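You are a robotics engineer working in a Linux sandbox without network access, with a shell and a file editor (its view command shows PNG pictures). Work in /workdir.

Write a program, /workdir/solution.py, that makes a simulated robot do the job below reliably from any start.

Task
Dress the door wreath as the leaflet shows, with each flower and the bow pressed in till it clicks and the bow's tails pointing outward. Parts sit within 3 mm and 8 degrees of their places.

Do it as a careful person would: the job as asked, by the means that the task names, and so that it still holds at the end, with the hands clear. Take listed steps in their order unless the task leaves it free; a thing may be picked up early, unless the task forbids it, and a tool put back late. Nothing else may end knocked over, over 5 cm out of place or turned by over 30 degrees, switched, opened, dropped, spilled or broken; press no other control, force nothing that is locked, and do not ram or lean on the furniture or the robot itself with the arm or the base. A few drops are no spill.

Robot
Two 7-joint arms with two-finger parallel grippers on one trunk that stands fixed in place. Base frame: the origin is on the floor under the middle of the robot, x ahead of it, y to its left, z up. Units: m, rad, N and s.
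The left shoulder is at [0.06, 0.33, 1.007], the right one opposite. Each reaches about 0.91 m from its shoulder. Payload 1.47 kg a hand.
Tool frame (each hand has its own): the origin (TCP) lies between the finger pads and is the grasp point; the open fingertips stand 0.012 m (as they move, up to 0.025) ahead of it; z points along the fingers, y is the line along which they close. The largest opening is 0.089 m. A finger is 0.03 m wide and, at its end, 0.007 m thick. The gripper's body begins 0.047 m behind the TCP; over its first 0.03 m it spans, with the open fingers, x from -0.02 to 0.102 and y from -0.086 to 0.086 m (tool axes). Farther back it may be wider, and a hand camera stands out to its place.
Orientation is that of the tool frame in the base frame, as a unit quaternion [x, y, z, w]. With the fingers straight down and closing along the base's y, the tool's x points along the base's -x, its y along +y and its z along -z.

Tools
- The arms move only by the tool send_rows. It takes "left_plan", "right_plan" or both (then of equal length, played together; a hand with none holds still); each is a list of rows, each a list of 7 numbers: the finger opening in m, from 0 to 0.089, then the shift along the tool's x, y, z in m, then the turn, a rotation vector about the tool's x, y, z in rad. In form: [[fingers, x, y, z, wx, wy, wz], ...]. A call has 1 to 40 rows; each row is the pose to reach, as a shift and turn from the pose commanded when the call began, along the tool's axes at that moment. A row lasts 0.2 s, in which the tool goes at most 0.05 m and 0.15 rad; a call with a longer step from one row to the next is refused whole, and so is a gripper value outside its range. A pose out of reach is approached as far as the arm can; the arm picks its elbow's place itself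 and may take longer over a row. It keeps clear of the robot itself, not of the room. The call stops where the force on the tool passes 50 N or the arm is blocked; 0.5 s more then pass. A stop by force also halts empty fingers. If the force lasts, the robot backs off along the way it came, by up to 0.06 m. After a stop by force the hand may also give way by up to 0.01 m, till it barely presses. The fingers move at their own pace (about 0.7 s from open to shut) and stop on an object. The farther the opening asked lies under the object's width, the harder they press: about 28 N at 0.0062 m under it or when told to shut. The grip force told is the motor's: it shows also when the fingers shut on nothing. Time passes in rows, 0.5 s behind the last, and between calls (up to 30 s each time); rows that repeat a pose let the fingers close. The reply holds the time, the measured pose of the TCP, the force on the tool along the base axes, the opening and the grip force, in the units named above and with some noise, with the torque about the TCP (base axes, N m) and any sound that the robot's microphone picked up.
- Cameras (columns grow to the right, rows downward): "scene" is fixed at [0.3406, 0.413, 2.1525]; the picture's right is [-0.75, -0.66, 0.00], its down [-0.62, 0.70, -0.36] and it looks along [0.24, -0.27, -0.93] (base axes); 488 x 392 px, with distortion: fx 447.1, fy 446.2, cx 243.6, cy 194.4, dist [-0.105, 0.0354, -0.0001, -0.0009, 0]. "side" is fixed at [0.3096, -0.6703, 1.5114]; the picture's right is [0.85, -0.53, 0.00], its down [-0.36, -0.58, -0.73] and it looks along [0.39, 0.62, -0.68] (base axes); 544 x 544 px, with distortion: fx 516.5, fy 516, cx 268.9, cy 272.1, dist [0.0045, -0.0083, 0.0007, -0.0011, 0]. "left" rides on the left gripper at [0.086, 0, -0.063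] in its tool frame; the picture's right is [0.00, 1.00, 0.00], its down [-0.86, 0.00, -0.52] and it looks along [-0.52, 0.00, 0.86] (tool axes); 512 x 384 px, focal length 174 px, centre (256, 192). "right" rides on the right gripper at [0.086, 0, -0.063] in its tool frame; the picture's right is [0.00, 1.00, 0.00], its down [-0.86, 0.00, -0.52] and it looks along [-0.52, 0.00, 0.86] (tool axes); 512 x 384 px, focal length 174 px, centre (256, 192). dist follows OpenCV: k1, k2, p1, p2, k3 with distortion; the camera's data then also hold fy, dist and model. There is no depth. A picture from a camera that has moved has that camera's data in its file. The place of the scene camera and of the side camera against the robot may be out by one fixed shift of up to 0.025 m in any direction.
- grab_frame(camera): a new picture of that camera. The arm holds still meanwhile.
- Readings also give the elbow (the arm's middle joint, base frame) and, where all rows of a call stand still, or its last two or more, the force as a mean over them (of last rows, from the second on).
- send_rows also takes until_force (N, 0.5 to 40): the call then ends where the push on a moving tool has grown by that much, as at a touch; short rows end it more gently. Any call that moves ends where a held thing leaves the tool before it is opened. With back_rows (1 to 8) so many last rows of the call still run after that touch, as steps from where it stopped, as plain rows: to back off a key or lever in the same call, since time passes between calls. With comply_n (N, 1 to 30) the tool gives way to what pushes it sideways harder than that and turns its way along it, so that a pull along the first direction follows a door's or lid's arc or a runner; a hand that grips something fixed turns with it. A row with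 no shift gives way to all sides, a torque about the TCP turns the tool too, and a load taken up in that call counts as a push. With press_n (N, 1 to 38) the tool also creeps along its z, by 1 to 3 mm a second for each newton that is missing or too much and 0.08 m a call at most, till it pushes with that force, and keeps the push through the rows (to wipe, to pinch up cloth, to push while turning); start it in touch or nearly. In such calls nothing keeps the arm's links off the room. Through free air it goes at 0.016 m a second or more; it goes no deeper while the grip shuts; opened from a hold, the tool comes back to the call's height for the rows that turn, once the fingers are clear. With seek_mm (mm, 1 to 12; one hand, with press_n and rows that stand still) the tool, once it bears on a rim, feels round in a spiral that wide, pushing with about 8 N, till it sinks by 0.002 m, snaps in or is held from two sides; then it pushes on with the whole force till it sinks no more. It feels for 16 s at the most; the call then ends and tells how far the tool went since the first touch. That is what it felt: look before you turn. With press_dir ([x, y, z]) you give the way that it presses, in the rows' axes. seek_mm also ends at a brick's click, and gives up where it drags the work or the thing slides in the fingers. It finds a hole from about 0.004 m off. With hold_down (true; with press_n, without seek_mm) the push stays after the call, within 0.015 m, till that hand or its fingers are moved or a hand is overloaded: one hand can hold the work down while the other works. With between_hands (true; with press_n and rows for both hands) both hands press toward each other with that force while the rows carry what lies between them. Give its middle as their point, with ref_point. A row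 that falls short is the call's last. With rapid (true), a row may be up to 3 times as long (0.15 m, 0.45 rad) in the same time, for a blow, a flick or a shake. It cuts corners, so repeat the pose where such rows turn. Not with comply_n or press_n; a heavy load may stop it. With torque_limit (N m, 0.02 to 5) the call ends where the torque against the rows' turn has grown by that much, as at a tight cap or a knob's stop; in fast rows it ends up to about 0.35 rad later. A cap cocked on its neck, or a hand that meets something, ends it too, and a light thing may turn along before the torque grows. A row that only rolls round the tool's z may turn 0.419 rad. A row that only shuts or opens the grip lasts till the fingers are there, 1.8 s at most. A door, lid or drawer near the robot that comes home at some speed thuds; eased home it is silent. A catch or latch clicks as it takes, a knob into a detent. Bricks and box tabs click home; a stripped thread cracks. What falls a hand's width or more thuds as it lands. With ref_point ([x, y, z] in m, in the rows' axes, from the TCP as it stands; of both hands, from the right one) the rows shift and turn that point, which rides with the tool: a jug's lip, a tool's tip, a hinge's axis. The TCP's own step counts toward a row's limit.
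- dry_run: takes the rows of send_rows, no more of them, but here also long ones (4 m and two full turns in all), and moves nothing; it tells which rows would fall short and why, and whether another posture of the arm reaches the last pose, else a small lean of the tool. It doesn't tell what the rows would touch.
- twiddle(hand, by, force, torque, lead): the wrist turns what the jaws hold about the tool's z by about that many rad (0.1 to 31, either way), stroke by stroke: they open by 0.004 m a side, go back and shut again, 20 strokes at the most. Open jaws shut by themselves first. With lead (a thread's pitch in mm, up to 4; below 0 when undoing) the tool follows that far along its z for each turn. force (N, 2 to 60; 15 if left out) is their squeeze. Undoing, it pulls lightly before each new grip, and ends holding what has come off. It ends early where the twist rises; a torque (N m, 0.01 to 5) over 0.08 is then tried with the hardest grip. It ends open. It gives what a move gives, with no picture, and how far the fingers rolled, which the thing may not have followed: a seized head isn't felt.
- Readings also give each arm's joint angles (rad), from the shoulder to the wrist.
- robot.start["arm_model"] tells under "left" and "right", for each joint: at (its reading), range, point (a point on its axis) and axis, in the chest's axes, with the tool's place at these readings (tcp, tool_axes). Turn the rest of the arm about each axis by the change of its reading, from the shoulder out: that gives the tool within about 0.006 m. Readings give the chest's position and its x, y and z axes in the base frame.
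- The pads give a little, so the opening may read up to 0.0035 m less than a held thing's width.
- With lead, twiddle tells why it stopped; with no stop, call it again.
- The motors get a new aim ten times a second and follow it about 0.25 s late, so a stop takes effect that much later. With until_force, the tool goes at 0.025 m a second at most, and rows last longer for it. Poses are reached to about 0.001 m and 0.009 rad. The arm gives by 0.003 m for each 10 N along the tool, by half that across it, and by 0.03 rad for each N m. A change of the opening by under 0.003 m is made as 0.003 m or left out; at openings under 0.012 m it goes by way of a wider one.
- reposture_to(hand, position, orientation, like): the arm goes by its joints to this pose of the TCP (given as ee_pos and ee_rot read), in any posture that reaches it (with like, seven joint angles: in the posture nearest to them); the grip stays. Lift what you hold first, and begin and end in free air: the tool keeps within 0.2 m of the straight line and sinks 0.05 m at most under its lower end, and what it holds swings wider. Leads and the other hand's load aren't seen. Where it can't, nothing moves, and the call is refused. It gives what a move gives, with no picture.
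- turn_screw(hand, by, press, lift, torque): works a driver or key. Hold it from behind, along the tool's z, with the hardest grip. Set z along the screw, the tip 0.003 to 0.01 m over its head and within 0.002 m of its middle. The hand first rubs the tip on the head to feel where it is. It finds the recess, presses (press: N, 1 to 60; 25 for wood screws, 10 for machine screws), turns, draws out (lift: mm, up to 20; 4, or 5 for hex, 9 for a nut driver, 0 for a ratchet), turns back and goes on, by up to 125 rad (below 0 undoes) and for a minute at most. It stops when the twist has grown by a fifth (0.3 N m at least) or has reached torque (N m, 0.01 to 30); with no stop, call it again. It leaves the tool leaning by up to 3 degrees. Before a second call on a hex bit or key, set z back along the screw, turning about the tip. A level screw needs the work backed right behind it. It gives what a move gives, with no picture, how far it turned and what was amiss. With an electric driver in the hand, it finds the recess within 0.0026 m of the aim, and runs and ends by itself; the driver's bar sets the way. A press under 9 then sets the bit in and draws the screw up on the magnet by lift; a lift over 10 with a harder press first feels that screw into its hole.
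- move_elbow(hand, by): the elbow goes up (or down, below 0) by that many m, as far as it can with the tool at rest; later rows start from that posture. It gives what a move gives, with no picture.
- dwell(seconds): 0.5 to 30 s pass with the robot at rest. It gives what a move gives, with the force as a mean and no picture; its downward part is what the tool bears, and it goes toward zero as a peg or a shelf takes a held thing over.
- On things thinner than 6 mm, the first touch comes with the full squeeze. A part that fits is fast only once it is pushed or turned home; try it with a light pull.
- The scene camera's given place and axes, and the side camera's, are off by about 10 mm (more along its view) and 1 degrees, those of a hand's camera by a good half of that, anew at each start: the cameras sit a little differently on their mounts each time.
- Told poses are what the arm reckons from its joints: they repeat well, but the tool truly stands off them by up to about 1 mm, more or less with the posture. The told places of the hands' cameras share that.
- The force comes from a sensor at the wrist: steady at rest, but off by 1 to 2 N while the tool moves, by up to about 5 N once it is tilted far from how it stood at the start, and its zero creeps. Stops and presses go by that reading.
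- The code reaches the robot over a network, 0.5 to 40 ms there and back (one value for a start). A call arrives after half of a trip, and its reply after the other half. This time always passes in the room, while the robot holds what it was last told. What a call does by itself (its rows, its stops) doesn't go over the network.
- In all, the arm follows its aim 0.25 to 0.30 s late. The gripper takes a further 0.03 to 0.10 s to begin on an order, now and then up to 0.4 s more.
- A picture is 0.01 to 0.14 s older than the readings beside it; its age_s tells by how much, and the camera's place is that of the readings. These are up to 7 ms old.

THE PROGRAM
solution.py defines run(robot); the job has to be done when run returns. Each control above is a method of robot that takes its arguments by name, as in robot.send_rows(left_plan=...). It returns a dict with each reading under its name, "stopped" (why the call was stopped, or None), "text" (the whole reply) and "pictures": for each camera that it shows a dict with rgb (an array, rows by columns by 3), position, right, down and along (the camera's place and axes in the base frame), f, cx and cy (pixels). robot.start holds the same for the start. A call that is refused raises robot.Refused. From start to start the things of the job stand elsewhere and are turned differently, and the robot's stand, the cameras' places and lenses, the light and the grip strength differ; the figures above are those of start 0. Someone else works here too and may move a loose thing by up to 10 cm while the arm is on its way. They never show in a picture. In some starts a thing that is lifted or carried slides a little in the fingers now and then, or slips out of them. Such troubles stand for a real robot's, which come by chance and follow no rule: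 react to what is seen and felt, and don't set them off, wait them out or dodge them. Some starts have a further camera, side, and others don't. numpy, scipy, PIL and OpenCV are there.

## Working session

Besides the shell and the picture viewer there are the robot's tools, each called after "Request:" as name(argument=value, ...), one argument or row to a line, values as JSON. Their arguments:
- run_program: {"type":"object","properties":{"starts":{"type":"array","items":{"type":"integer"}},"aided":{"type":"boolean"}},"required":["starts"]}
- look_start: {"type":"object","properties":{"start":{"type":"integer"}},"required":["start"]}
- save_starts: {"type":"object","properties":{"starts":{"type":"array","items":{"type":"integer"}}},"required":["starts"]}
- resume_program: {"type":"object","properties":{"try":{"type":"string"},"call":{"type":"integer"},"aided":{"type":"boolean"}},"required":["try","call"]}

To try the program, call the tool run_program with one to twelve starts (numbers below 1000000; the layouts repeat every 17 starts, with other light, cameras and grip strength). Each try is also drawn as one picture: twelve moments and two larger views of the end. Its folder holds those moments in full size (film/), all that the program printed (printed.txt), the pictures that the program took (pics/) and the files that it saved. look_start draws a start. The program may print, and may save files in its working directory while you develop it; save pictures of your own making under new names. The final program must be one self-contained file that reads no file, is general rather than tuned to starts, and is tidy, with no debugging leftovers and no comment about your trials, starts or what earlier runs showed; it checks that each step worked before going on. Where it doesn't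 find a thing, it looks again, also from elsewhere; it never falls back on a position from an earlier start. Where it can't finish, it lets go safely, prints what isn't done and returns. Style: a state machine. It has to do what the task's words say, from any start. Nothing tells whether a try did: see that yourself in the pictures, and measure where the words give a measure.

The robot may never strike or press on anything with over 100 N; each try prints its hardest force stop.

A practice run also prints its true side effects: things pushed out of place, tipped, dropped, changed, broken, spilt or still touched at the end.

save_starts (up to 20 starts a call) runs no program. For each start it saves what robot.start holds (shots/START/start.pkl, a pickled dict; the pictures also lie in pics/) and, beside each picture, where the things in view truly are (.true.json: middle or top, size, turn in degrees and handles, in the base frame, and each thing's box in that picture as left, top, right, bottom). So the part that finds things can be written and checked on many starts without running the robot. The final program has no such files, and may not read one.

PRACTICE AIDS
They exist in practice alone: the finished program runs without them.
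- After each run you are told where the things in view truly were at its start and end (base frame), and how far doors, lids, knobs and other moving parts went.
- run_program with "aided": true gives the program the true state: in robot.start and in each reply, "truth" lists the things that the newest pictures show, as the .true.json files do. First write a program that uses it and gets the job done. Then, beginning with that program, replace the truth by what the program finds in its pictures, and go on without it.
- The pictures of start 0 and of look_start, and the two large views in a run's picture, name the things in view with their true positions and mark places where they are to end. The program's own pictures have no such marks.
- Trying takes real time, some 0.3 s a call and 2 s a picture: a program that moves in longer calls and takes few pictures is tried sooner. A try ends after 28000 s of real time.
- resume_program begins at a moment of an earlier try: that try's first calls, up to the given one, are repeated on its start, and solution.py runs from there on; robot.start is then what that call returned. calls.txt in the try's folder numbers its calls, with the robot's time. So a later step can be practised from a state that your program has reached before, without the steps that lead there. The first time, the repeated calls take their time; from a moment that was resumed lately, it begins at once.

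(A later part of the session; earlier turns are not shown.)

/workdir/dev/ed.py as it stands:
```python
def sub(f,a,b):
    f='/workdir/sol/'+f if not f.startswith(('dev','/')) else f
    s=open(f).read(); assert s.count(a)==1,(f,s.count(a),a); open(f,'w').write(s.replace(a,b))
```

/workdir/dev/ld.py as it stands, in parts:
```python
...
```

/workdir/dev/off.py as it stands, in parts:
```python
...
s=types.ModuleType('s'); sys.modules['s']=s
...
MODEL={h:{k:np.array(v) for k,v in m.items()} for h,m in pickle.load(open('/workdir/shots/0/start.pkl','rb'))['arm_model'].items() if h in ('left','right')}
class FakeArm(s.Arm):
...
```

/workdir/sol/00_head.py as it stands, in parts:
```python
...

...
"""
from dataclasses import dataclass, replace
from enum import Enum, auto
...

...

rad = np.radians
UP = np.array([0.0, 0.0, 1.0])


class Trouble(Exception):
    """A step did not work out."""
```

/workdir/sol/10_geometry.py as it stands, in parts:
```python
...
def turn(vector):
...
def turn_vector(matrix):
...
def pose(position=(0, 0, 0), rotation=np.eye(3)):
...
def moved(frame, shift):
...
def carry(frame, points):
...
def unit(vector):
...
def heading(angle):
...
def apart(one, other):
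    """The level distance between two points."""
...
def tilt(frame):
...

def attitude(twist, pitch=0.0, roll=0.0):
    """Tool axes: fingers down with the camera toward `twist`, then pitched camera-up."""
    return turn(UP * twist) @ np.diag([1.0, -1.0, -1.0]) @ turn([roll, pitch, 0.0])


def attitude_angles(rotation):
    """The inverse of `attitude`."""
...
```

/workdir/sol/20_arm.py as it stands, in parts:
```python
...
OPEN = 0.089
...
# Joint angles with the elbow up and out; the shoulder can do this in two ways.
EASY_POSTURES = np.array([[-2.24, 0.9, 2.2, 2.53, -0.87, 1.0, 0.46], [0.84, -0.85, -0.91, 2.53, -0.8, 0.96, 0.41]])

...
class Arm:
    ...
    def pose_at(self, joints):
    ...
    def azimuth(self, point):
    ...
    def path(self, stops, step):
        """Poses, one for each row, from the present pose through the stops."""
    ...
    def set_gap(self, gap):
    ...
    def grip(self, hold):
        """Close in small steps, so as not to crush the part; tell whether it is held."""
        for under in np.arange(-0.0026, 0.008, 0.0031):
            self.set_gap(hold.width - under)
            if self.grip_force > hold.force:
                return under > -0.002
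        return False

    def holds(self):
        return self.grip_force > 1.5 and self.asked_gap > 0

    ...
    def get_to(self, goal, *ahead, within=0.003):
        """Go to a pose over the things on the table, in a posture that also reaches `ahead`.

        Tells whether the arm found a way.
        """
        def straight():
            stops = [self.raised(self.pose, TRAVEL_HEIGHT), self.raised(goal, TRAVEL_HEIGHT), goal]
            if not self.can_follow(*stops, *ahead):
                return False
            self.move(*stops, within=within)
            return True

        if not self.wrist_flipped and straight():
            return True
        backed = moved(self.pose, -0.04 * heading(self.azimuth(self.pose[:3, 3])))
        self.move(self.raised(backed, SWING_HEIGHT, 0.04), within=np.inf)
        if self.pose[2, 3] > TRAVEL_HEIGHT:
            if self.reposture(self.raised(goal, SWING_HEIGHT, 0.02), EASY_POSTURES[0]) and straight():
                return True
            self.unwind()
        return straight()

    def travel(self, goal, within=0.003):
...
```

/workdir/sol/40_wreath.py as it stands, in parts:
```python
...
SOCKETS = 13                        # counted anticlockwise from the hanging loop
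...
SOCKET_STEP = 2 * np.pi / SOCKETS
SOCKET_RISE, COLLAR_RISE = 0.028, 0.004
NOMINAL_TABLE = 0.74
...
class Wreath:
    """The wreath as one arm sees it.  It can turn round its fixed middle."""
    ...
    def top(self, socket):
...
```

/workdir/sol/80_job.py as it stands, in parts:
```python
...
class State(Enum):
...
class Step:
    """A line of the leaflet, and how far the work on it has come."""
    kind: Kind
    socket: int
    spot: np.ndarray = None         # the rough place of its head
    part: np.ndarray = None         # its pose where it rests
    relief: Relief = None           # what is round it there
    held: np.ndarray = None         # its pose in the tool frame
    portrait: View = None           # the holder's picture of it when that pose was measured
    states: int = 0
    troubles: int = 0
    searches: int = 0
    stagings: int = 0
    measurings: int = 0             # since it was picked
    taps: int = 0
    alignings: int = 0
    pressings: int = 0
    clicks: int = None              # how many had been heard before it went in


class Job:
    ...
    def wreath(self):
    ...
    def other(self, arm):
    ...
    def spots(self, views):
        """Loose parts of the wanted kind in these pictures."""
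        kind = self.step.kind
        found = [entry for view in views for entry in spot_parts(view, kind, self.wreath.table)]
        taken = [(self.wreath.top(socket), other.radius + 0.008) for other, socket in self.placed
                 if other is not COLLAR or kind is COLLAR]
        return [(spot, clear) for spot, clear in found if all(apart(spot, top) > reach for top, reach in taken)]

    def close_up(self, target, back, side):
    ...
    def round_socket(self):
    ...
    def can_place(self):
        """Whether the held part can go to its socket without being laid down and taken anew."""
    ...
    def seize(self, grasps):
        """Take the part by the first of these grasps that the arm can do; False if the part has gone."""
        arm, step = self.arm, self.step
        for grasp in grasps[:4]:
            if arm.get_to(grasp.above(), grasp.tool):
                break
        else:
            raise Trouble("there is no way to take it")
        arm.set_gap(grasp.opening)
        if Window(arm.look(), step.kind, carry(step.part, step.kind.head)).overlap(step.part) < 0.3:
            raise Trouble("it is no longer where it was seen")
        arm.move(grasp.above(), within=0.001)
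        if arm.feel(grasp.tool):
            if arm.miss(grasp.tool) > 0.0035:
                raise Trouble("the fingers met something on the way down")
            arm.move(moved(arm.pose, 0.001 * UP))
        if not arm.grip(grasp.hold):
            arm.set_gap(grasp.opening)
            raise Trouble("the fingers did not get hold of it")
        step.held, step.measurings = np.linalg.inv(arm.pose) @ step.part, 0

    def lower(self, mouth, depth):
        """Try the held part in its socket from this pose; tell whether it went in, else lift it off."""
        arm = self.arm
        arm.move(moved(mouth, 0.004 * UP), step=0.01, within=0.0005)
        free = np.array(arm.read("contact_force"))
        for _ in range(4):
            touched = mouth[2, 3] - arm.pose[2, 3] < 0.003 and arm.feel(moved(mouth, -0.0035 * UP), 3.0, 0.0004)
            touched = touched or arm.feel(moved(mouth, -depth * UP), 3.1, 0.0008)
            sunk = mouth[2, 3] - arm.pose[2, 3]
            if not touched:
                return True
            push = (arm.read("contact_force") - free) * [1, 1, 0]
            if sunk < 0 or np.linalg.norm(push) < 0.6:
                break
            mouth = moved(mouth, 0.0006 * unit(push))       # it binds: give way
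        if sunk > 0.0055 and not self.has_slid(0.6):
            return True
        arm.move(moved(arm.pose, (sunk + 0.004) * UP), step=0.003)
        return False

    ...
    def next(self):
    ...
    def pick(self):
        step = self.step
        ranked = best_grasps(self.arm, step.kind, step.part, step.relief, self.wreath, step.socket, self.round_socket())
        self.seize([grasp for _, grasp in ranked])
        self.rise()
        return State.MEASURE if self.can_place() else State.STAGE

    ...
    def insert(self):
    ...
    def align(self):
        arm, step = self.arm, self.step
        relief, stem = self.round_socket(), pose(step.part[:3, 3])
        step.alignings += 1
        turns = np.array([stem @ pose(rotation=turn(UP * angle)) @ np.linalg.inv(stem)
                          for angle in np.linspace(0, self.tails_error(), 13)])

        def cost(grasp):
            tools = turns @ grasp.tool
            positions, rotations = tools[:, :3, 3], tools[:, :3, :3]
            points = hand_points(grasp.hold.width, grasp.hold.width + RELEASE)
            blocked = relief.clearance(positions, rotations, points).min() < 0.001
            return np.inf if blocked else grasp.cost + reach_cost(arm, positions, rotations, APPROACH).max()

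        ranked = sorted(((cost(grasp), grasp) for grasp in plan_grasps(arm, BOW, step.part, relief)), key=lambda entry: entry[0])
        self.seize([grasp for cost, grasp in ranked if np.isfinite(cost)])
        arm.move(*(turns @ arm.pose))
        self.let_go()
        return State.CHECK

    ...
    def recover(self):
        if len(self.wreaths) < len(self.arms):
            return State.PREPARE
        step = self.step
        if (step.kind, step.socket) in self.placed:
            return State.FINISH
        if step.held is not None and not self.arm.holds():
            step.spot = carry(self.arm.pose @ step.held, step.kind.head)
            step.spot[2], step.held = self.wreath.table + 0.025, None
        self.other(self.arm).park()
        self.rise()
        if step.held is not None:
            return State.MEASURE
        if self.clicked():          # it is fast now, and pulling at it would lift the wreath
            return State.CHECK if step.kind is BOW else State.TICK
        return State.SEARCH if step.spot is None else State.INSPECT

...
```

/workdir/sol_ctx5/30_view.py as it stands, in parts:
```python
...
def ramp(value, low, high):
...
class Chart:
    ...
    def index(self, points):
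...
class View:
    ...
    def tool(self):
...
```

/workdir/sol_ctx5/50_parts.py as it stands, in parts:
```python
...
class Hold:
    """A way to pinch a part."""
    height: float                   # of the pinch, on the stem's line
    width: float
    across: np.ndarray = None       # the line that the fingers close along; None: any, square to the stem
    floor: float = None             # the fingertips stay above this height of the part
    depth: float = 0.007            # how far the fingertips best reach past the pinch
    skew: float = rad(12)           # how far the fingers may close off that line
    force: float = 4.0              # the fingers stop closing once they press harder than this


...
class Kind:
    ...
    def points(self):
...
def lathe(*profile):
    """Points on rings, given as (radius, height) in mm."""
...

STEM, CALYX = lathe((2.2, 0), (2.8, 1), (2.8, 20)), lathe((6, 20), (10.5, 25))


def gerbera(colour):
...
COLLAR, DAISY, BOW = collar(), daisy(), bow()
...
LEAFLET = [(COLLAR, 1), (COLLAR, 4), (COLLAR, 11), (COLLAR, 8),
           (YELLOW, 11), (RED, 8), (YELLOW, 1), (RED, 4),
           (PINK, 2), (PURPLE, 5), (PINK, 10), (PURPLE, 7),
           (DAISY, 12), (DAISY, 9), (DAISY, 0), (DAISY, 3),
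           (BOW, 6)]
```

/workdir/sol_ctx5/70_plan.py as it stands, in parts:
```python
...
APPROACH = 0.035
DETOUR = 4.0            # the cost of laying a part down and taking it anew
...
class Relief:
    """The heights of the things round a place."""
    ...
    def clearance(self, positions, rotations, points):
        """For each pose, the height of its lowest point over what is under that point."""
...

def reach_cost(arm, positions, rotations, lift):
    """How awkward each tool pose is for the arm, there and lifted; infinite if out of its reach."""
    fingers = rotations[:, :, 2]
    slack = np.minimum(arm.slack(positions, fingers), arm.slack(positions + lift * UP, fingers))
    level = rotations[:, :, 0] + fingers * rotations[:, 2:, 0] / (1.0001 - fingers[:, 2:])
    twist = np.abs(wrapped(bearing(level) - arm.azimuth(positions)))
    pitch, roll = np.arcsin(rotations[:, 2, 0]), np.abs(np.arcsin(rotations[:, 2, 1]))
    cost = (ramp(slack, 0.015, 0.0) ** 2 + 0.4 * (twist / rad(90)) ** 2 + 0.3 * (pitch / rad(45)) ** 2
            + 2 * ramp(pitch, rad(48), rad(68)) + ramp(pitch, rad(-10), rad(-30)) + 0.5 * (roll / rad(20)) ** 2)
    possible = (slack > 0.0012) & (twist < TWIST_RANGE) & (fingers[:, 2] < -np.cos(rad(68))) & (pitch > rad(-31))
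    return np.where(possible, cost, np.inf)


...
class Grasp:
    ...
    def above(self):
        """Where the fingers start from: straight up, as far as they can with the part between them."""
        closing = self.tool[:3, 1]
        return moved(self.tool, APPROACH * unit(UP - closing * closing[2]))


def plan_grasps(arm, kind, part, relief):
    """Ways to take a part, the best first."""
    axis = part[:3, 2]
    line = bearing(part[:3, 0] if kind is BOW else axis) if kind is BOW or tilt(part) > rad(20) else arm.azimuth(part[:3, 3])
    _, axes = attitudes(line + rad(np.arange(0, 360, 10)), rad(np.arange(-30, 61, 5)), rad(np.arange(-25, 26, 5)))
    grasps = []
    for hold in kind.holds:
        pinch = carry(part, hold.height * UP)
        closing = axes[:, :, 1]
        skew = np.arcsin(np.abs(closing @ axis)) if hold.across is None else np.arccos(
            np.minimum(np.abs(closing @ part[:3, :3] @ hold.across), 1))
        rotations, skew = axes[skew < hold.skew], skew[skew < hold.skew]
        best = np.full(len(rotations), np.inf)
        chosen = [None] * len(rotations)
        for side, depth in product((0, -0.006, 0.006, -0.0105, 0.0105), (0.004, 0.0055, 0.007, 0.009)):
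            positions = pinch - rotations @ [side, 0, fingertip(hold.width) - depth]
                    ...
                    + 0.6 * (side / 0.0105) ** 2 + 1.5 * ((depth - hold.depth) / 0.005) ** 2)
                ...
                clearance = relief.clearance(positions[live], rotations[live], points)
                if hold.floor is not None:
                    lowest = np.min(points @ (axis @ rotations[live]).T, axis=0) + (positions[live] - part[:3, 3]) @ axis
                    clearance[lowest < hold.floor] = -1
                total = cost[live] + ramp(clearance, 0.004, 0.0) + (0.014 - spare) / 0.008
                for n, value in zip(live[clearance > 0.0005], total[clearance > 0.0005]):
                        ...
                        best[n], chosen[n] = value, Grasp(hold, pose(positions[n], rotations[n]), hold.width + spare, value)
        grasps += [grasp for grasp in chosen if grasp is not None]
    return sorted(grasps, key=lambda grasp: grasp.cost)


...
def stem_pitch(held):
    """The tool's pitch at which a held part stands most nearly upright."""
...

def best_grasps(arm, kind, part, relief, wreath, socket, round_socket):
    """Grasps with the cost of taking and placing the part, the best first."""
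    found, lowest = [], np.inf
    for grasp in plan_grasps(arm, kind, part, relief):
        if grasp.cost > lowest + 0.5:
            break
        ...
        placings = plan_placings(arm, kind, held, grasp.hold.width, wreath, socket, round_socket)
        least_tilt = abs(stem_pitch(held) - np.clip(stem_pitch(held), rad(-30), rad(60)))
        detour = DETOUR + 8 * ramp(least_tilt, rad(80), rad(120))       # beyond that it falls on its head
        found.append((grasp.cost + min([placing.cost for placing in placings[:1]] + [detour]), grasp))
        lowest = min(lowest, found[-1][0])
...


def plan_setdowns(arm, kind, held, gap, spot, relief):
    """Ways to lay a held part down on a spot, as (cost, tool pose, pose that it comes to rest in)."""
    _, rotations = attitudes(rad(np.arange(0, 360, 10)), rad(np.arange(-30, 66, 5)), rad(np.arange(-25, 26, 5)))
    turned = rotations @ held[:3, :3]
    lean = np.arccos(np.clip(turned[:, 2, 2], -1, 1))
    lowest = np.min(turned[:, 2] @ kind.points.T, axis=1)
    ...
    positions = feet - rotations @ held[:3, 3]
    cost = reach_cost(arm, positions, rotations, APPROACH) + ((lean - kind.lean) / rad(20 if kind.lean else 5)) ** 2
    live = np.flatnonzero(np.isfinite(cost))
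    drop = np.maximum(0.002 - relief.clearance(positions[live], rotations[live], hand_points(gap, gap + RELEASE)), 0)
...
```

```bash
cd /workdir && grep -n -B5 -A6 "^[a-z].*held thing left" runs/02[2-5]*/printed.txt | cut -c1-190 | grep -v "^--" | head -90
```

```text
runs/022_start37/printed.txt-108-  [524] measure l
runs/022_start37/printed.txt-109-   held #90 q[0.89, 0.72, 0.63] foot moved [ 0.1  1.4 -0.1] turned [-0.  2. -0.] at [0.561 0.096 0.875] tilt 20 | err [-0.1 -0.4  0.7] true tilt 22
runs/022_start37/printed.txt-110-  [541] insert l
runs/022_start37/printed.txt-111-   socket [0.7697 0.1296 0.7706] moved [-0.6  0.9  0. ]
runs/022_start37/printed.txt-112-   STOP [547] stopped in row 4 (left hand): the held thing left the tool; the commanded pose is now the measured one
runs/022_start37/printed.txt:113:yellow gerbera, insert: stopped in row 4 (left hand): the held thing left the tool; the commanded pose is now the measured one
runs/022_start37/printed.txt-114-  [547] recover l
runs/022_start37/printed.txt-115-  [548] inspect l
runs/022_start37/printed.txt-116-   fit #94 q0.89 at [0.769 0.129 0.771] tilt 0 | err [-0.8 -0.5  0.1] true tilt 0
runs/022_start37/printed.txt-117-  [556] check l
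runs/022_start37/printed.txt-118-   fit #97 q0.88 at [0.769 0.13  0.772] tilt 0 | err [-1.  -0.3  1. ] true tilt 0
runs/022_start37/printed.txt-119-  [562] press l
runs/025_start47/printed.txt-53-   fit #63 q0.85 at [ 0.745 -0.265  0.745] tilt 0 | err [ 0.1 -0.2  0.4] true tilt 0
runs/025_start47/printed.txt-54-  [371] pick r
runs/025_start47/printed.txt-55-   feel 2.0 False [5 0 0] left [-0.   0.2 -0.6] dF [0.1 0.2 0.1] 
runs/025_start47/printed.txt-56-   grip True w0.0215 asked 0.0179 gap 0.0203 f 17.9
runs/025_start47/printed.txt-57-   STOP [385] stopped in row 5 (right hand): the held thing left the tool; the commanded pose is now the measured one
runs/025_start47/printed.txt:58:collar, pick: stopped in row 5 (right hand): the held thing left the tool; the commanded pose is now the measured one
runs/025_start47/printed.txt-59-  [385] recover r
runs/025_start47/printed.txt-60-  [386] inspect r
runs/025_start47/printed.txt-61-   fit #67 q0.86 at [ 0.745 -0.265  0.745] tilt 0 | err [-0.2  0.2  0.3] true tilt 0
runs/025_start47/printed.txt-62-  [395] pick r
runs/025_start47/printed.txt-63-   feel 2.0 False [5 0 0] left [-0.  -0.2  0.3] dF [0.1 0.  0. ] 
runs/025_start47/printed.txt-64-   grip True w0.0215 asked 0.0179 gap 0.0199 f 18.2
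runs/025_start47/printed.txt-65-  [409] measure r
runs/025_start47/printed.txt-66-   STOP [421] stopped in row 14 (right hand): the held thing left the tool; the commanded pose is now the measured one
runs/025_start47/printed.txt:67:collar, measure: stopped in row 14 (right hand): the held thing left the tool; the commanded pose is now the measured one
runs/025_start47/printed.txt-68-  [421] recover r
runs/025_start47/printed.txt-69-  [426] inspect r
runs/025_start47/printed.txt-70-   fit #73 q0.82 at [ 0.542 -0.14   0.757] tilt 20 | err [0.2 0.1 0.4] true tilt 21
runs/025_start47/printed.txt-71-  [434] pick r
runs/025_start47/printed.txt-72-   feel 2.0 False [42 20  0] left [-0.1 -0.1  0.2] dF [-0.2  0.   0.2] 
runs/025_start47/printed.txt-73-   grip True w0.0215 asked 0.0179 gap 0.0207 f 16.9
runs/025_start47/printed.txt-325-  [1499] pick r
runs/025_start47/printed.txt-326-   feel 2.0 False [-4 10  0] left [-0.4 -0.2 -0.7] dF [0.  0.3 0.1] 
runs/025_start47/printed.txt-327-   grip True w0.0595 asked 0.0559 gap 0.0587 f 10.1
runs/025_start47/printed.txt-328-  [1514] measure r
runs/025_start47/printed.txt-329-   STOP [1516] stopped in row 4 (right hand): the held thing left the tool; the commanded pose is now the measured one
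runs/025_start47/printed.txt:330:bow, measure: stopped in row 4 (right hand): the held thing left the tool; the commanded pose is now the measured one
runs/025_start47/printed.txt-331-  [1516] recover r
runs/025_start47/printed.txt-332-  [1518] inspect r
runs/025_start47/printed.txt-333-   fit #225 q0.86 at [ 0.675 -0.551  0.759] tilt 179 | err [0.9 0.1 0.1] true tilt 180 yawerr 179.8
runs/025_start47/printed.txt-334-  [1525] pick r
runs/025_start47/printed.txt-335-   feel 2.0 False [-16  60   0] left [-0.6 -0.5  0. ] dF [0.3 0.1 0. ] 
runs/025_start47/printed.txt-336-   grip True w0.0595 asked 0.0559 gap 0.0587 f 10.3
```

```bash
cd /workdir && cp -r sol sol_ctx6 && cat > dev/v30.py <<'E'
from off import *
from scipy.optimize import least_squares
for side in ('left','right'):
    a=FakeArm(side)
    for P in s.EASY_POSTURES:
        T=a.pose_at(P); print(side,T[:3,3].round(3),np.degrees(s.attitude_angles(T[:3,:3])).round())
    for P in s.EASY_POSTURES:
        G=s.pose([0.6,0.3*a.sign,0.96],s.attitude(0,s.rad(20)))
        def f(q):
            E=np.linalg.inv(G)@a.pose_at(q); return np.r_[E[:3,3],0.2*s.turn_vector(E[:3,:3]),0.002*(q-P)]
        q=least_squares(f,P).x; print('  ',q.round(2))
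print(MODEL['left']['range'].round(2).tolist())
E
python dev/v30.py; grep -c unwind runs/025*/printed.txt; grep -h unwind runs/02[45]*/printed.txt | head -20
```

```text
left [0.451 0.397 0.979] [-0. 20. -0.]
left [0.45  0.4   0.982] [ 0. 20. -1.]
   [-1.36  0.7   1.64  2.08 -0.99  0.95  0.72]
   [ 1.78 -0.64 -1.52  2.09 -0.93  0.91  0.68]
right [ 0.451 -0.397  0.979] [ 0. 20.  0.]
right [ 0.45  -0.4    0.982] [-0. 20.  1.]
   [-1.36  0.7   1.64  2.08 -0.99  0.95  0.72]
   [ 1.78 -0.64 -1.52  2.09 -0.93  0.91  0.68]
[[-3.05, 3.05], [-2.02, 2.06], [-3.05, 3.05], [-0.05, 3.16], [-3.05, 3.05], [-1.66, 3.11], [-3.05, 3.05]]
runs/025_start34/printed.txt:1
runs/025_start35/printed.txt:2
runs/025_start41/printed.txt:2
runs/025_start44/printed.txt:0
runs/025_start45/printed.txt:0
runs/025_start46/printed.txt:0
runs/025_start47/printed.txt:2
runs/025_start48/printed.txt:0
   unwind left [ 2.1 -0.1 -1.   2.6  1.6 -0.9 -0.9] [ 0.8 -0.8 -0.9  2.5 -0.8  0.9  0.4]
   unwind left [-0.2 -0.2  1.   2.6  2.  -0.6 -1. ] [ 0.8 -0.8 -0.9  2.5 -0.8  0.9  0.4]
   unwind right [-0.   1.   1.3  1.3 -0.7  1.5  1.6] [-2.2  0.9  2.2  2.5 -0.9  1.   0.5]
   unwind left [-0.2  0.1 -0.   2.2 -0.6  0.3  0.6] [ 0.8 -0.8 -0.9  2.5 -0.8  0.9  0.4]
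   unwind right [-0.5 -0.8  1.2  2.8  1.2  0.2 -0.4] [ 0.8 -0.8 -0.9  2.5 -0.8  0.9  0.4]
   unwind left [-0.5  0.1  0.9  2.4 -0.  -0.2 -0.1] [-2.3  0.9  2.2  2.5 -0.9  1.   0.4]
   unwind right [-1.7  0.6  1.4  2.2 -2.4  0.3  1.9] [-2.2  0.9  2.2  2.5 -0.9  1.   0.5]
```

```bash
cd /workdir && cat > dev/v30.py <<'E'
from off import *
from scipy.optimize import least_squares
a=FakeArm('left')
def elbow(q):
    F,m=s.pose(a.shoulder[2]*s.UP),a.model
    for p,ax,an in list(zip(m['point'],m['axis'],q-m['at']))[:3]: F=F@s.pose(p,s.turn(an*s.unit(ax)))@s.pose(-p)
    return s.carry(F,m['point'][3])
for P in s.EASY_POSTURES:
    print('old',elbow(P).round(3))
    for y in (0.3,0.38):
      for ey in (None,0.55):
        G=s.pose([0.58,y*a.sign,0.96],s.attitude(0,s.rad(20)))
        def f(q):
            E=np.linalg.inv(G)@a.pose_at(q); return np.r_[E[:3,3],0.2*s.turn_vector(E[:3,:3]),0.002*(q-P),0 if ey is None else 0.3*(elbow(q)[1]-ey)]
        q=least_squares(f,P).x; print('  ',y,q.round(2),elbow(q).round(3))
E
python dev/v30.py
```

```text
old [-0.037  0.521  1.213]
   0.3 [-1.47  0.62  1.7   2.16 -0.91  0.89  0.69] [0.128 0.489 1.249]
   0.3 [-1.38  0.96  1.78  2.13 -1.21  1.17  0.84] [0.155 0.55  1.184]
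   0.38 [-1.61  0.73  1.71  2.15 -0.96  0.92  0.55] [0.104 0.521 1.231]
   0.38 [-1.57  0.88  1.75  2.13 -1.1   1.05  0.62] [0.111 0.55  1.201]
old [-0.042  0.506  1.225]
   0.3 [ 1.64 -0.53 -1.45  2.17 -0.82  0.82  0.63] [0.122 0.468 1.263]
   0.3 [ 1.76 -0.96 -1.36  2.13 -1.21  1.17  0.84] [0.155 0.55  1.184]
   0.38 [ 1.51 -0.65 -1.45  2.16 -0.88  0.87  0.5 ] [0.101 0.504 1.245]
   0.38 [ 1.57 -0.88 -1.4   2.13 -1.1   1.05  0.62] [0.111 0.55  1.201]
```

```bash
cd /workdir && cat > dev/p1.py <<'E'
import sys; sys.path.insert(0,'dev')
from ed import sub
sub('20_arm.py',"np.array([[-2.24, 0.9, 2.2, 2.53, -0.87, 1.0, 0.46], [0.84, -0.85, -0.91, 2.53, -0.8, 0.96, 0.41]])",
 "np.array([[-1.6, 0.75, 1.71, 2.15, -0.97, 0.93, 0.56],\n                          [1.54, -0.75, -1.43, 2.15, -0.97, 0.93, 0.56]])")
sub('20_arm.py',"""                return under > -0.002
""","""                return under > -0.002 and self.holds()
""")
sub('20_arm.py',"self.grip_force > 1.5 and self.asked_gap > 0","self.grip_force > 1.5 and self.gap > 0.0015")
sub('20_arm.py',"""        backed = moved(self.pose, -0.04 * heading(self.azimuth(self.pose[:3, 3])))
""","""        place = self.pose[:3, 3]
        backed = moved(self.pose, -0.04 * ramp(place[0], 0.55, 0.6) * heading(self.azimuth(place)))
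""")
sub('40_wreath.py',"SOCKET_RISE, COLLAR_RISE = 0.028, 0.004","SOCKET_RISE, COLLAR_RISE = 0.027, 0.004")
sub('50_parts.py',"""    floor: float = None             # the fingertips stay above this height of the part
""","""    floor: float = -np.inf          # the fingers stay between these heights of the part
    ceiling: float = np.inf
""")
sub('50_parts.py',"""STEM, CALYX = lathe((2.2, 0), (2.8, 1), (2.8, 20)), lathe((6, 20), (10.5, 25))
""","""STEM, CALYX = lathe((2.2, 0), (2.8, 1), (2.8, 20)), lathe((6, 20), (10.5, 25))
BY_THE_STEM = Hold(0.006, 0.006, ceiling=0.0195, depth=0.006)       # for a part that lies on its head
""")
sub('70_plan.py',"def reach_cost(arm, positions, rotations, lift):","def reach_cost(arm, positions, rotations, lift, least_pitch=rad(-31)):")
sub('70_plan.py',"& (pitch > rad(-31))","& (pitch > least_pitch)")
sub('70_plan.py',"""        return moved(self.tool, APPROACH * unit(UP - closing * closing[2]))

""","""        return moved(self.tool, APPROACH * unit(UP - closing * closing[2]))

    def is_like(self, other):
        cosine = (np.sum(self.tool[:3, :3] * other.tool[:3, :3]) - 1) / 2
        return cosine > np.cos(rad(22)) and apart(self.tool[:3, 3], other.tool[:3, 3]) < 0.025

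""")
sub('70_plan.py','''def plan_grasps(arm, kind, part, relief):
    """Ways to take a part, the best first."""''','''def plan_grasps(arm, kind, part, relief, failed):
    """Ways to take a part, other than those that have failed, the best first."""''')
sub('70_plan.py',"rad(np.arange(-30, 61, 5)), rad(np.arange(-25, 26, 5)))\n    grasps = []\n    for hold in kind.holds:","rad(np.arange(-30, 66, 5)), rad(np.arange(-25, 26, 5)))\n    grasps = []\n    for hold in kind.holds + [BY_THE_STEM] * (kind is not COLLAR and on_its_head(part)):")
sub('70_plan.py',"""                if hold.floor is not None:
                    lowest = np.min(points @ (axis @ rotations[live]).T, axis=0) + (positions[live] - part[:3, 3]) @ axis
                    clearance[lowest < hold.floor] = -1
""","""                fingers = points[points[:, 2] > -0.02]
                heights = fingers @ (axis @ rotations[live]).T + (positions[live] - part[:3, 3]) @ axis
                clearance[(heights.min(0) < hold.floor) | (heights.max(0) > hold.ceiling)] = -1
""")
sub('70_plan.py',"""        grasps += [grasp for grasp in chosen if grasp is not None]
""","""        grasps += [grasp for grasp in chosen if grasp is not None and not any(map(grasp.is_like, failed))]
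""")
sub('70_plan.py',"""def best_grasps(arm, kind, part, relief, wreath, socket, round_socket):""","""def best_grasps(arm, kind, part, relief, wreath, socket, round_socket, failed=()):""")
sub('70_plan.py',"for grasp in plan_grasps(arm, kind, part, relief):","for grasp in plan_grasps(arm, kind, part, relief, failed):")
sub('70_plan.py',"""        least_tilt = abs(stem_pitch(held) - np.clip(stem_pitch(held), rad(-30), rad(60)))
        detour = DETOUR + 8 * ramp(least_tilt, rad(80), rad(120))       # beyond that it falls on its head
""","""        least_tilt = abs(stem_pitch(held) - np.clip(stem_pitch(held), rad(-45), rad(65)))
        detour = DETOUR + 12 * ramp(least_tilt, rad(70), rad(100))      # beyond that it falls on its head
""")
sub('70_plan.py',"rad(np.arange(-30, 66, 5)), rad(np.arange(-25, 26, 5)))\n    turned","rad(np.arange(-50, 66, 5)), rad(np.arange(-25, 26, 5)))\n    turned")
sub('70_plan.py',"""    cost = reach_cost(arm, positions, rotations, APPROACH) + ((lean - kind.lean) / rad(20 if kind.lean else 5)) ** 2
""","""    cost = reach_cost(arm, positions, rotations, APPROACH, rad(-51)) + 20 * ramp(lean, rad(75), rad(90))
    cost += ((lean - kind.lean) / rad(20 if kind.lean else 5)) ** 2
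""")
sub('10_geometry.py',"""def attitude(twist""","""def on_its_head(frame):
    return bool(tilt(frame) > rad(100))


def attitude(twist""")
E
python dev/p1.py; cat > dev/v31.py <<'E'
from off import *
import time
rng=np.random.default_rng(0)
W=s.Wreath(np.array([0.68,0.05,0.767]),0.0)
for kind,socket in ((s.RED,4),(s.PINK,2),(s.DAISY,3),(s.BOW,6)):
    placed=s.LEAFLET[:s.LEAFLET.index((kind,socket))]
    for xy in ((0.52,0.1),(0.55,0.35),(0.66,0.05),(0.8,0.4),(0.68,-0.55),(0.85,-0.25)):
        a=FakeArm('left' if xy[1]>0 else 'right'); t0=time.time()
        z=0.749 if s.apart(np.array([*xy,0]),W.centre)<0.08 else 0.74
        part=s.pose([*xy,z+kind.height],s.turn(s.UP*rng.uniform(0,6.28))@s.turn([np.pi,0,0]))
        rel=s.Relief(part[:3,3],W,placed); rs=s.Relief(W.top(socket),W,placed)
        G=s.best_grasps(a,kind,part,rel,W,socket,rs)
        if not G: print(kind.name,xy,'none'); continue
        c,g=G[0]; held=np.linalg.inv(g.tool)@part
        o=f"{kind.name} {xy} c{c:.1f} w{g.hold.width} {np.degrees(s.attitude_angles(g.tool[:3,:3])).round()}"
        for off in (-0.02,0.02,0.04):
            spot=W.centre+off*s.heading(a.azimuth(W.centre)); spot[2]=0.749
            S=sorted(s.plan_setdowns(a,kind,held,g.hold.width,spot,s.Relief(spot,W,placed)),key=lambda e:e[0])
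            cc,T,_=S[0]; P=T@held
            o+=f" | c{cc:.1f} {np.degrees(s.attitude_angles(T[:3,:3])).round()} tilt {np.degrees(s.tilt(P)):.0f} drop {1000*(s.carry(P,kind.points)[:,2].min()-0.749):.0f}"
        print(o,f"{time.time()-t0:.0f}s")
E
python dev/v31.py
```

```text
red gerbera (0.52, 0.1) c6.5 w0.006 [-31.  65.   0.] | c4.1 [-160.  -40.    0.] tilt 75 drop 0 | c10.9 [ 70. -35. -10.] tilt 80 drop 1 | c10.1 [-90. -35.  25.] tilt 79 drop 0 5s
red gerbera (0.55, 0.35) c6.5 w0.006 [ 7. 65. -0.] | c4.1 [-160.  -40.    0.] tilt 75 drop 0 | c11.0 [ 70. -35. -10.] tilt 80 drop 2 | c10.1 [-90. -35.  25.] tilt 79 drop 0 5s
red gerbera (0.66, 0.05) c6.5 w0.006 [-25.  65.  -0.] | c4.1 [-160.  -40.    0.] tilt 75 drop 0 | c10.9 [ 70. -35. -10.] tilt 80 drop 1 | c10.1 [-90. -35.  25.] tilt 79 drop 0 3s
red gerbera (0.8, 0.4) c6.5 w0.006 [ 6. 65. -0.] | c4.1 [-160.  -40.    0.] tilt 75 drop 0 | c11.0 [ 70. -35. -10.] tilt 80 drop 2 | c10.1 [-90. -35.  25.] tilt 79 drop 0 2s
red gerbera (0.68, -0.55) c6.5 w0.006 [-17.  65.  -0.] | c4.0 [-100.  -40.    5.] tilt 75 drop -0 | c11.0 [-70. -35.  10.] tilt 80 drop 1 | c11.3 [-100.  -35.   10.] tilt 80 drop 1 3s
red gerbera (0.85, -0.25) c6.5 w0.006 [ 8. 65. -0.] | c4.0 [-100.  -40.    5.] tilt 75 drop 0 | c11.0 [-70. -35.  10.] tilt 80 drop 1 | c11.3 [-100.  -35.  -10.] tilt 80 drop 1 1s
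pink rose (0.52, 0.1) c6.5 w0.006 [-22.  65.   0.] | c8.3 [100. -40.  -0.] tilt 75 drop 10 | c14.9 [ 70. -35.   0.] tilt 80 drop 10 | c15.0 [ 80. -35.  -0.] tilt 80 drop 10 5s
pink rose (0.55, 0.35) c6.5 w0.006 [ 2. 65.  0.] | c8.3 [100. -40.  -0.] tilt 75 drop 10 | c14.9 [ 70. -35.   0.] tilt 80 drop 10 | c15.0 [ 80. -35.  -0.] tilt 80 drop 10 6s
pink rose (0.66, 0.05) c6.5 w0.006 [-24.  65.  -0.] | c8.2 [100. -40.  -0.] tilt 75 drop 10 | c14.8 [ 70. -35.   0.] tilt 80 drop 10 | c14.9 [ 80. -35.  -0.] tilt 80 drop 10 5s
pink rose (0.8, 0.4) c6.5 w0.006 [ 6. 65.  0.] | c8.3 [100. -40.  -0.] tilt 75 drop 10 | c14.9 [ 70. -35.   0.] tilt 80 drop 10 | c15.0 [ 80. -35.  -0.] tilt 80 drop 10 3s
pink rose (0.68, -0.55) c6.5 w0.006 [-16.  65.  -0.] | c8.2 [-90. -40.   0.] tilt 75 drop 10 | c15.0 [-80. -35.   0.] tilt 80 drop 10 | c15.2 [-100.  -35.   -0.] tilt 80 drop 10 6s
pink rose (0.85, -0.25) c6.5 w0.006 [ 1. 65.  0.] | c8.1 [-90. -40.   0.] tilt 75 drop 10 | c14.9 [-80. -35.   0.] tilt 80 drop 10 | c15.2 [-100.  -35.   -0.] tilt 80 drop 10 2s
daisy (0.52, 0.1) c6.5 w0.006 [-31.  65.   0.] | c3.7 [100. -40.  -0.] tilt 75 drop 3 | c10.9 [ 90. -35.   0.] tilt 80 drop 3 | c10.9 [-90. -35.  25.] tilt 79 drop 5 4s
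daisy (0.55, 0.35) c6.5 w0.006 [ 2. 65.  0.] | c3.8 [100. -40.  -0.] tilt 75 drop 3 | c11.0 [ 90. -35.   0.] tilt 80 drop 3 | c10.9 [-90. -35.  25.] tilt 79 drop 5 5s
daisy (0.66, 0.05) c6.8 w0.006 [13. 65. -0.] | c3.4 [100. -40.  -0.] tilt 75 drop 2 | c10.3 [ 70. -35.   0.] tilt 80 drop 2 | c9.7 [-100.  -35.   20.] tilt 79 drop 3 4s
daisy (0.8, 0.4) c6.5 w0.006 [ 3. 65.  0.] | c3.8 [100. -40.  -0.] tilt 75 drop 3 | c11.0 [ 90. -35.   0.] tilt 80 drop 3 | c10.9 [-100.  -35.   15.] tilt 80 drop 3 2s
daisy (0.68, -0.55) c6.5 w0.006 [-19.  65.   0.] | c3.7 [-90. -40.   0.] tilt 75 drop 3 | c14.4 [170. -35. -15.] tilt 80 drop 8 | c16.2 [110. -30. -25.] tilt 84 drop 2 3s
daisy (0.85, -0.25) c6.5 w0.006 [ 5. 65.  0.] | c3.8 [-90. -40.   0.] tilt 75 drop 3 | c14.2 [170. -35. -15.] tilt 80 drop 8 | c16.2 [110. -30. -25.] tilt 84 drop 2 1s
bow (0.52, 0.1) c6.5 w0.006 [-22.  65.  -0.] | c6.2 [-170.  -45.    0.] tilt 70 drop 3 | c14.6 [-170.  -35.   15.] tilt 80 drop 3 | c13.4 [-90. -35.  25.] tilt 79 drop 3 3s
bow (0.55, 0.35) c6.5 w0.006 [ 2. 65. -0.] | c6.5 [-160.  -40.    0.] tilt 75 drop 0 | c17.7 [ 60. -35. -25.] tilt 79 drop 9 | c17.2 [ 70. -35. -20.] tilt 79 drop 8 4s
bow (0.66, 0.05) c6.6 w0.006 [ 0. 65. -0.] | c5.8 [-170.  -45.    0.] tilt 70 drop 0 | c8.6 [-170.  -40.   15.] tilt 75 drop 5 | c9.4 [-100.  -40.   20.] tilt 74 drop 7 2s
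bow (0.8, 0.4) c6.5 w0.006 [ 5. 65.  0.] | c5.8 [-170.  -45.    0.] tilt 70 drop 0 | c9.6 [-170.  -40.   15.] tilt 75 drop 7 | c12.5 [-100.  -35.   25.] tilt 79 drop 1 1s
bow (0.68, -0.55) c6.5 w0.006 [-19.  65.  -0.] | c6.5 [160. -40.  -5.] tilt 75 drop 0 | c13.9 [170. -35. -15.] tilt 80 drop -0 | c13.9 [110. -35. -25.] tilt 79 drop 4 2s
bow (0.85, -0.25) c6.5 w0.006 [ 3. 65. -0.] | c6.6 [170. -40.  -0.] tilt 75 drop 0 | c14.5 [170. -35. -15.] tilt 80 drop 3 | c20.0 [110. -30. -25.] tilt 84 drop 0 1s
```

```bash
cd /workdir && cat > dev/p2.py <<'E'
import sys; sys.path.insert(0,'dev')
from ed import sub
sub('00_head.py',"from dataclasses import dataclass, replace","from dataclasses import dataclass, field, replace")
sub('80_job.py',"""    states: int = 0
    troubles""","""    failed: list = field(default_factory=list)      # grasps that did not work
    states: int = 0
    troubles""")
sub('80_job.py',"""        return [(spot, clear) for spot, clear in found if all(apart(spot, top) > reach for top, reach in taken)]
""","""        brass = [(top, 0.015) for top in self.wreath.top(np.arange(SOCKETS))]       # is a little like a daisy's core
        return [(spot, clear) for spot, clear in found
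                if all(apart(spot, top) > reach for top, reach in taken + brass * (kind is DAISY and bool(clear < 0.4)))]
""")
sub('80_job.py','''        """Take the part by the first of these grasps that the arm can do; False if the part has gone."""
        arm, step = self.arm, self.step
        for grasp in grasps[:4]:
            if arm.get_to(grasp.above(), grasp.tool):
                break
        else:
            raise Trouble("there is no way to take it")
''','''        """Take the part by the first of these grasps that the arm can do."""
        arm, step = self.arm, self.step
        if not grasps:
            step.failed, step.spot = [], None
            raise Trouble("there is no room to take it")
        grasp = next((grasp for grasp in grasps[:4] if arm.get_to(grasp.above(), grasp.tool)), None)
        step.failed.append(grasp or grasps[0])
        if grasp is None:
            raise Trouble("the arm cannot get to it")
''')
sub('80_job.py',"""        step.held, step.measurings = np.linalg.inv(arm.pose) @ step.part, 0
""","""        step.held, step.measurings, step.failed = np.linalg.inv(arm.pose) @ step.part, 0, []
""")
sub('80_job.py',"""step.relief, self.wreath, step.socket, self.round_socket())
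        self.seize(""","""step.relief, self.wreath, step.socket, self.round_socket(), step.failed)
        self.seize(""")
sub('80_job.py',"plan_grasps(arm, BOW, step.part, relief))","plan_grasps(arm, BOW, step.part, relief, step.failed))")
sub('80_job.py',"""        if step.held is not None:
            return State.MEASURE
""","""        if step.held is not None:
            return State.MEASURE if self.can_place() else State.STAGE
""")
sub('80_job.py',"3.1, 0.0008","3.1, 0.0008")
E
python dev/p2.py && cat > dev/tail_drop.py <<'E'
# ---- fault injection
_rng=np.random.default_rng()
_asend=Arm.send
def _as(self,rows,**o):
    j=CUR['job']; st=j.step
    if self is j.arm and st.held is not None and getattr(st,'dropped',0)<DROPS and CUR['state'] in ('measure','insert') and not o and len(rows)>=6 and self.pose[2,3]>0.79 and _rng.random()<0.3:
        st.dropped=getattr(st,'dropped',0)+1
        k=_rng.integers(1,len(rows)-1)
        rows=[r if n<k else [min(OPEN,r[0]+0.014)]+r[1:] for n,r in enumerate(rows[:k+3])]
        _asend(self,rows); self.set_gap(self.asked_gap)
        raise Trouble(f'DROP at {self.pose[:3,3].round(2)}')
    return _asend(self,rows,**o)
Arm.send=_as
_fin=Job.finish
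def _fi(self):
    st=self.step; line=(st.kind,st.socket)
    if line not in self.placed and line in LEAFLET and len(self.wreaths)==2:
        print('GIVEN UP',st.kind.name,st.socket)
        if st.held is not None and self.arm.holds():
            self.arm.travel(pose([0.6,0.58*self.arm.sign,0.82],attitude(0,0.3)),within=1); self.arm.set_gap(OPEN)
        LEAFLET.remove(line); self.step=Step(*line); return State.NEXT
    return _fin(self)
Job.finish=_fi
DROPS=1
E
./mk.sh "$(cat dev/tail_drop.py)
VERBOSE=False; MOST_STATES=45"
```

```text
(no output)
```

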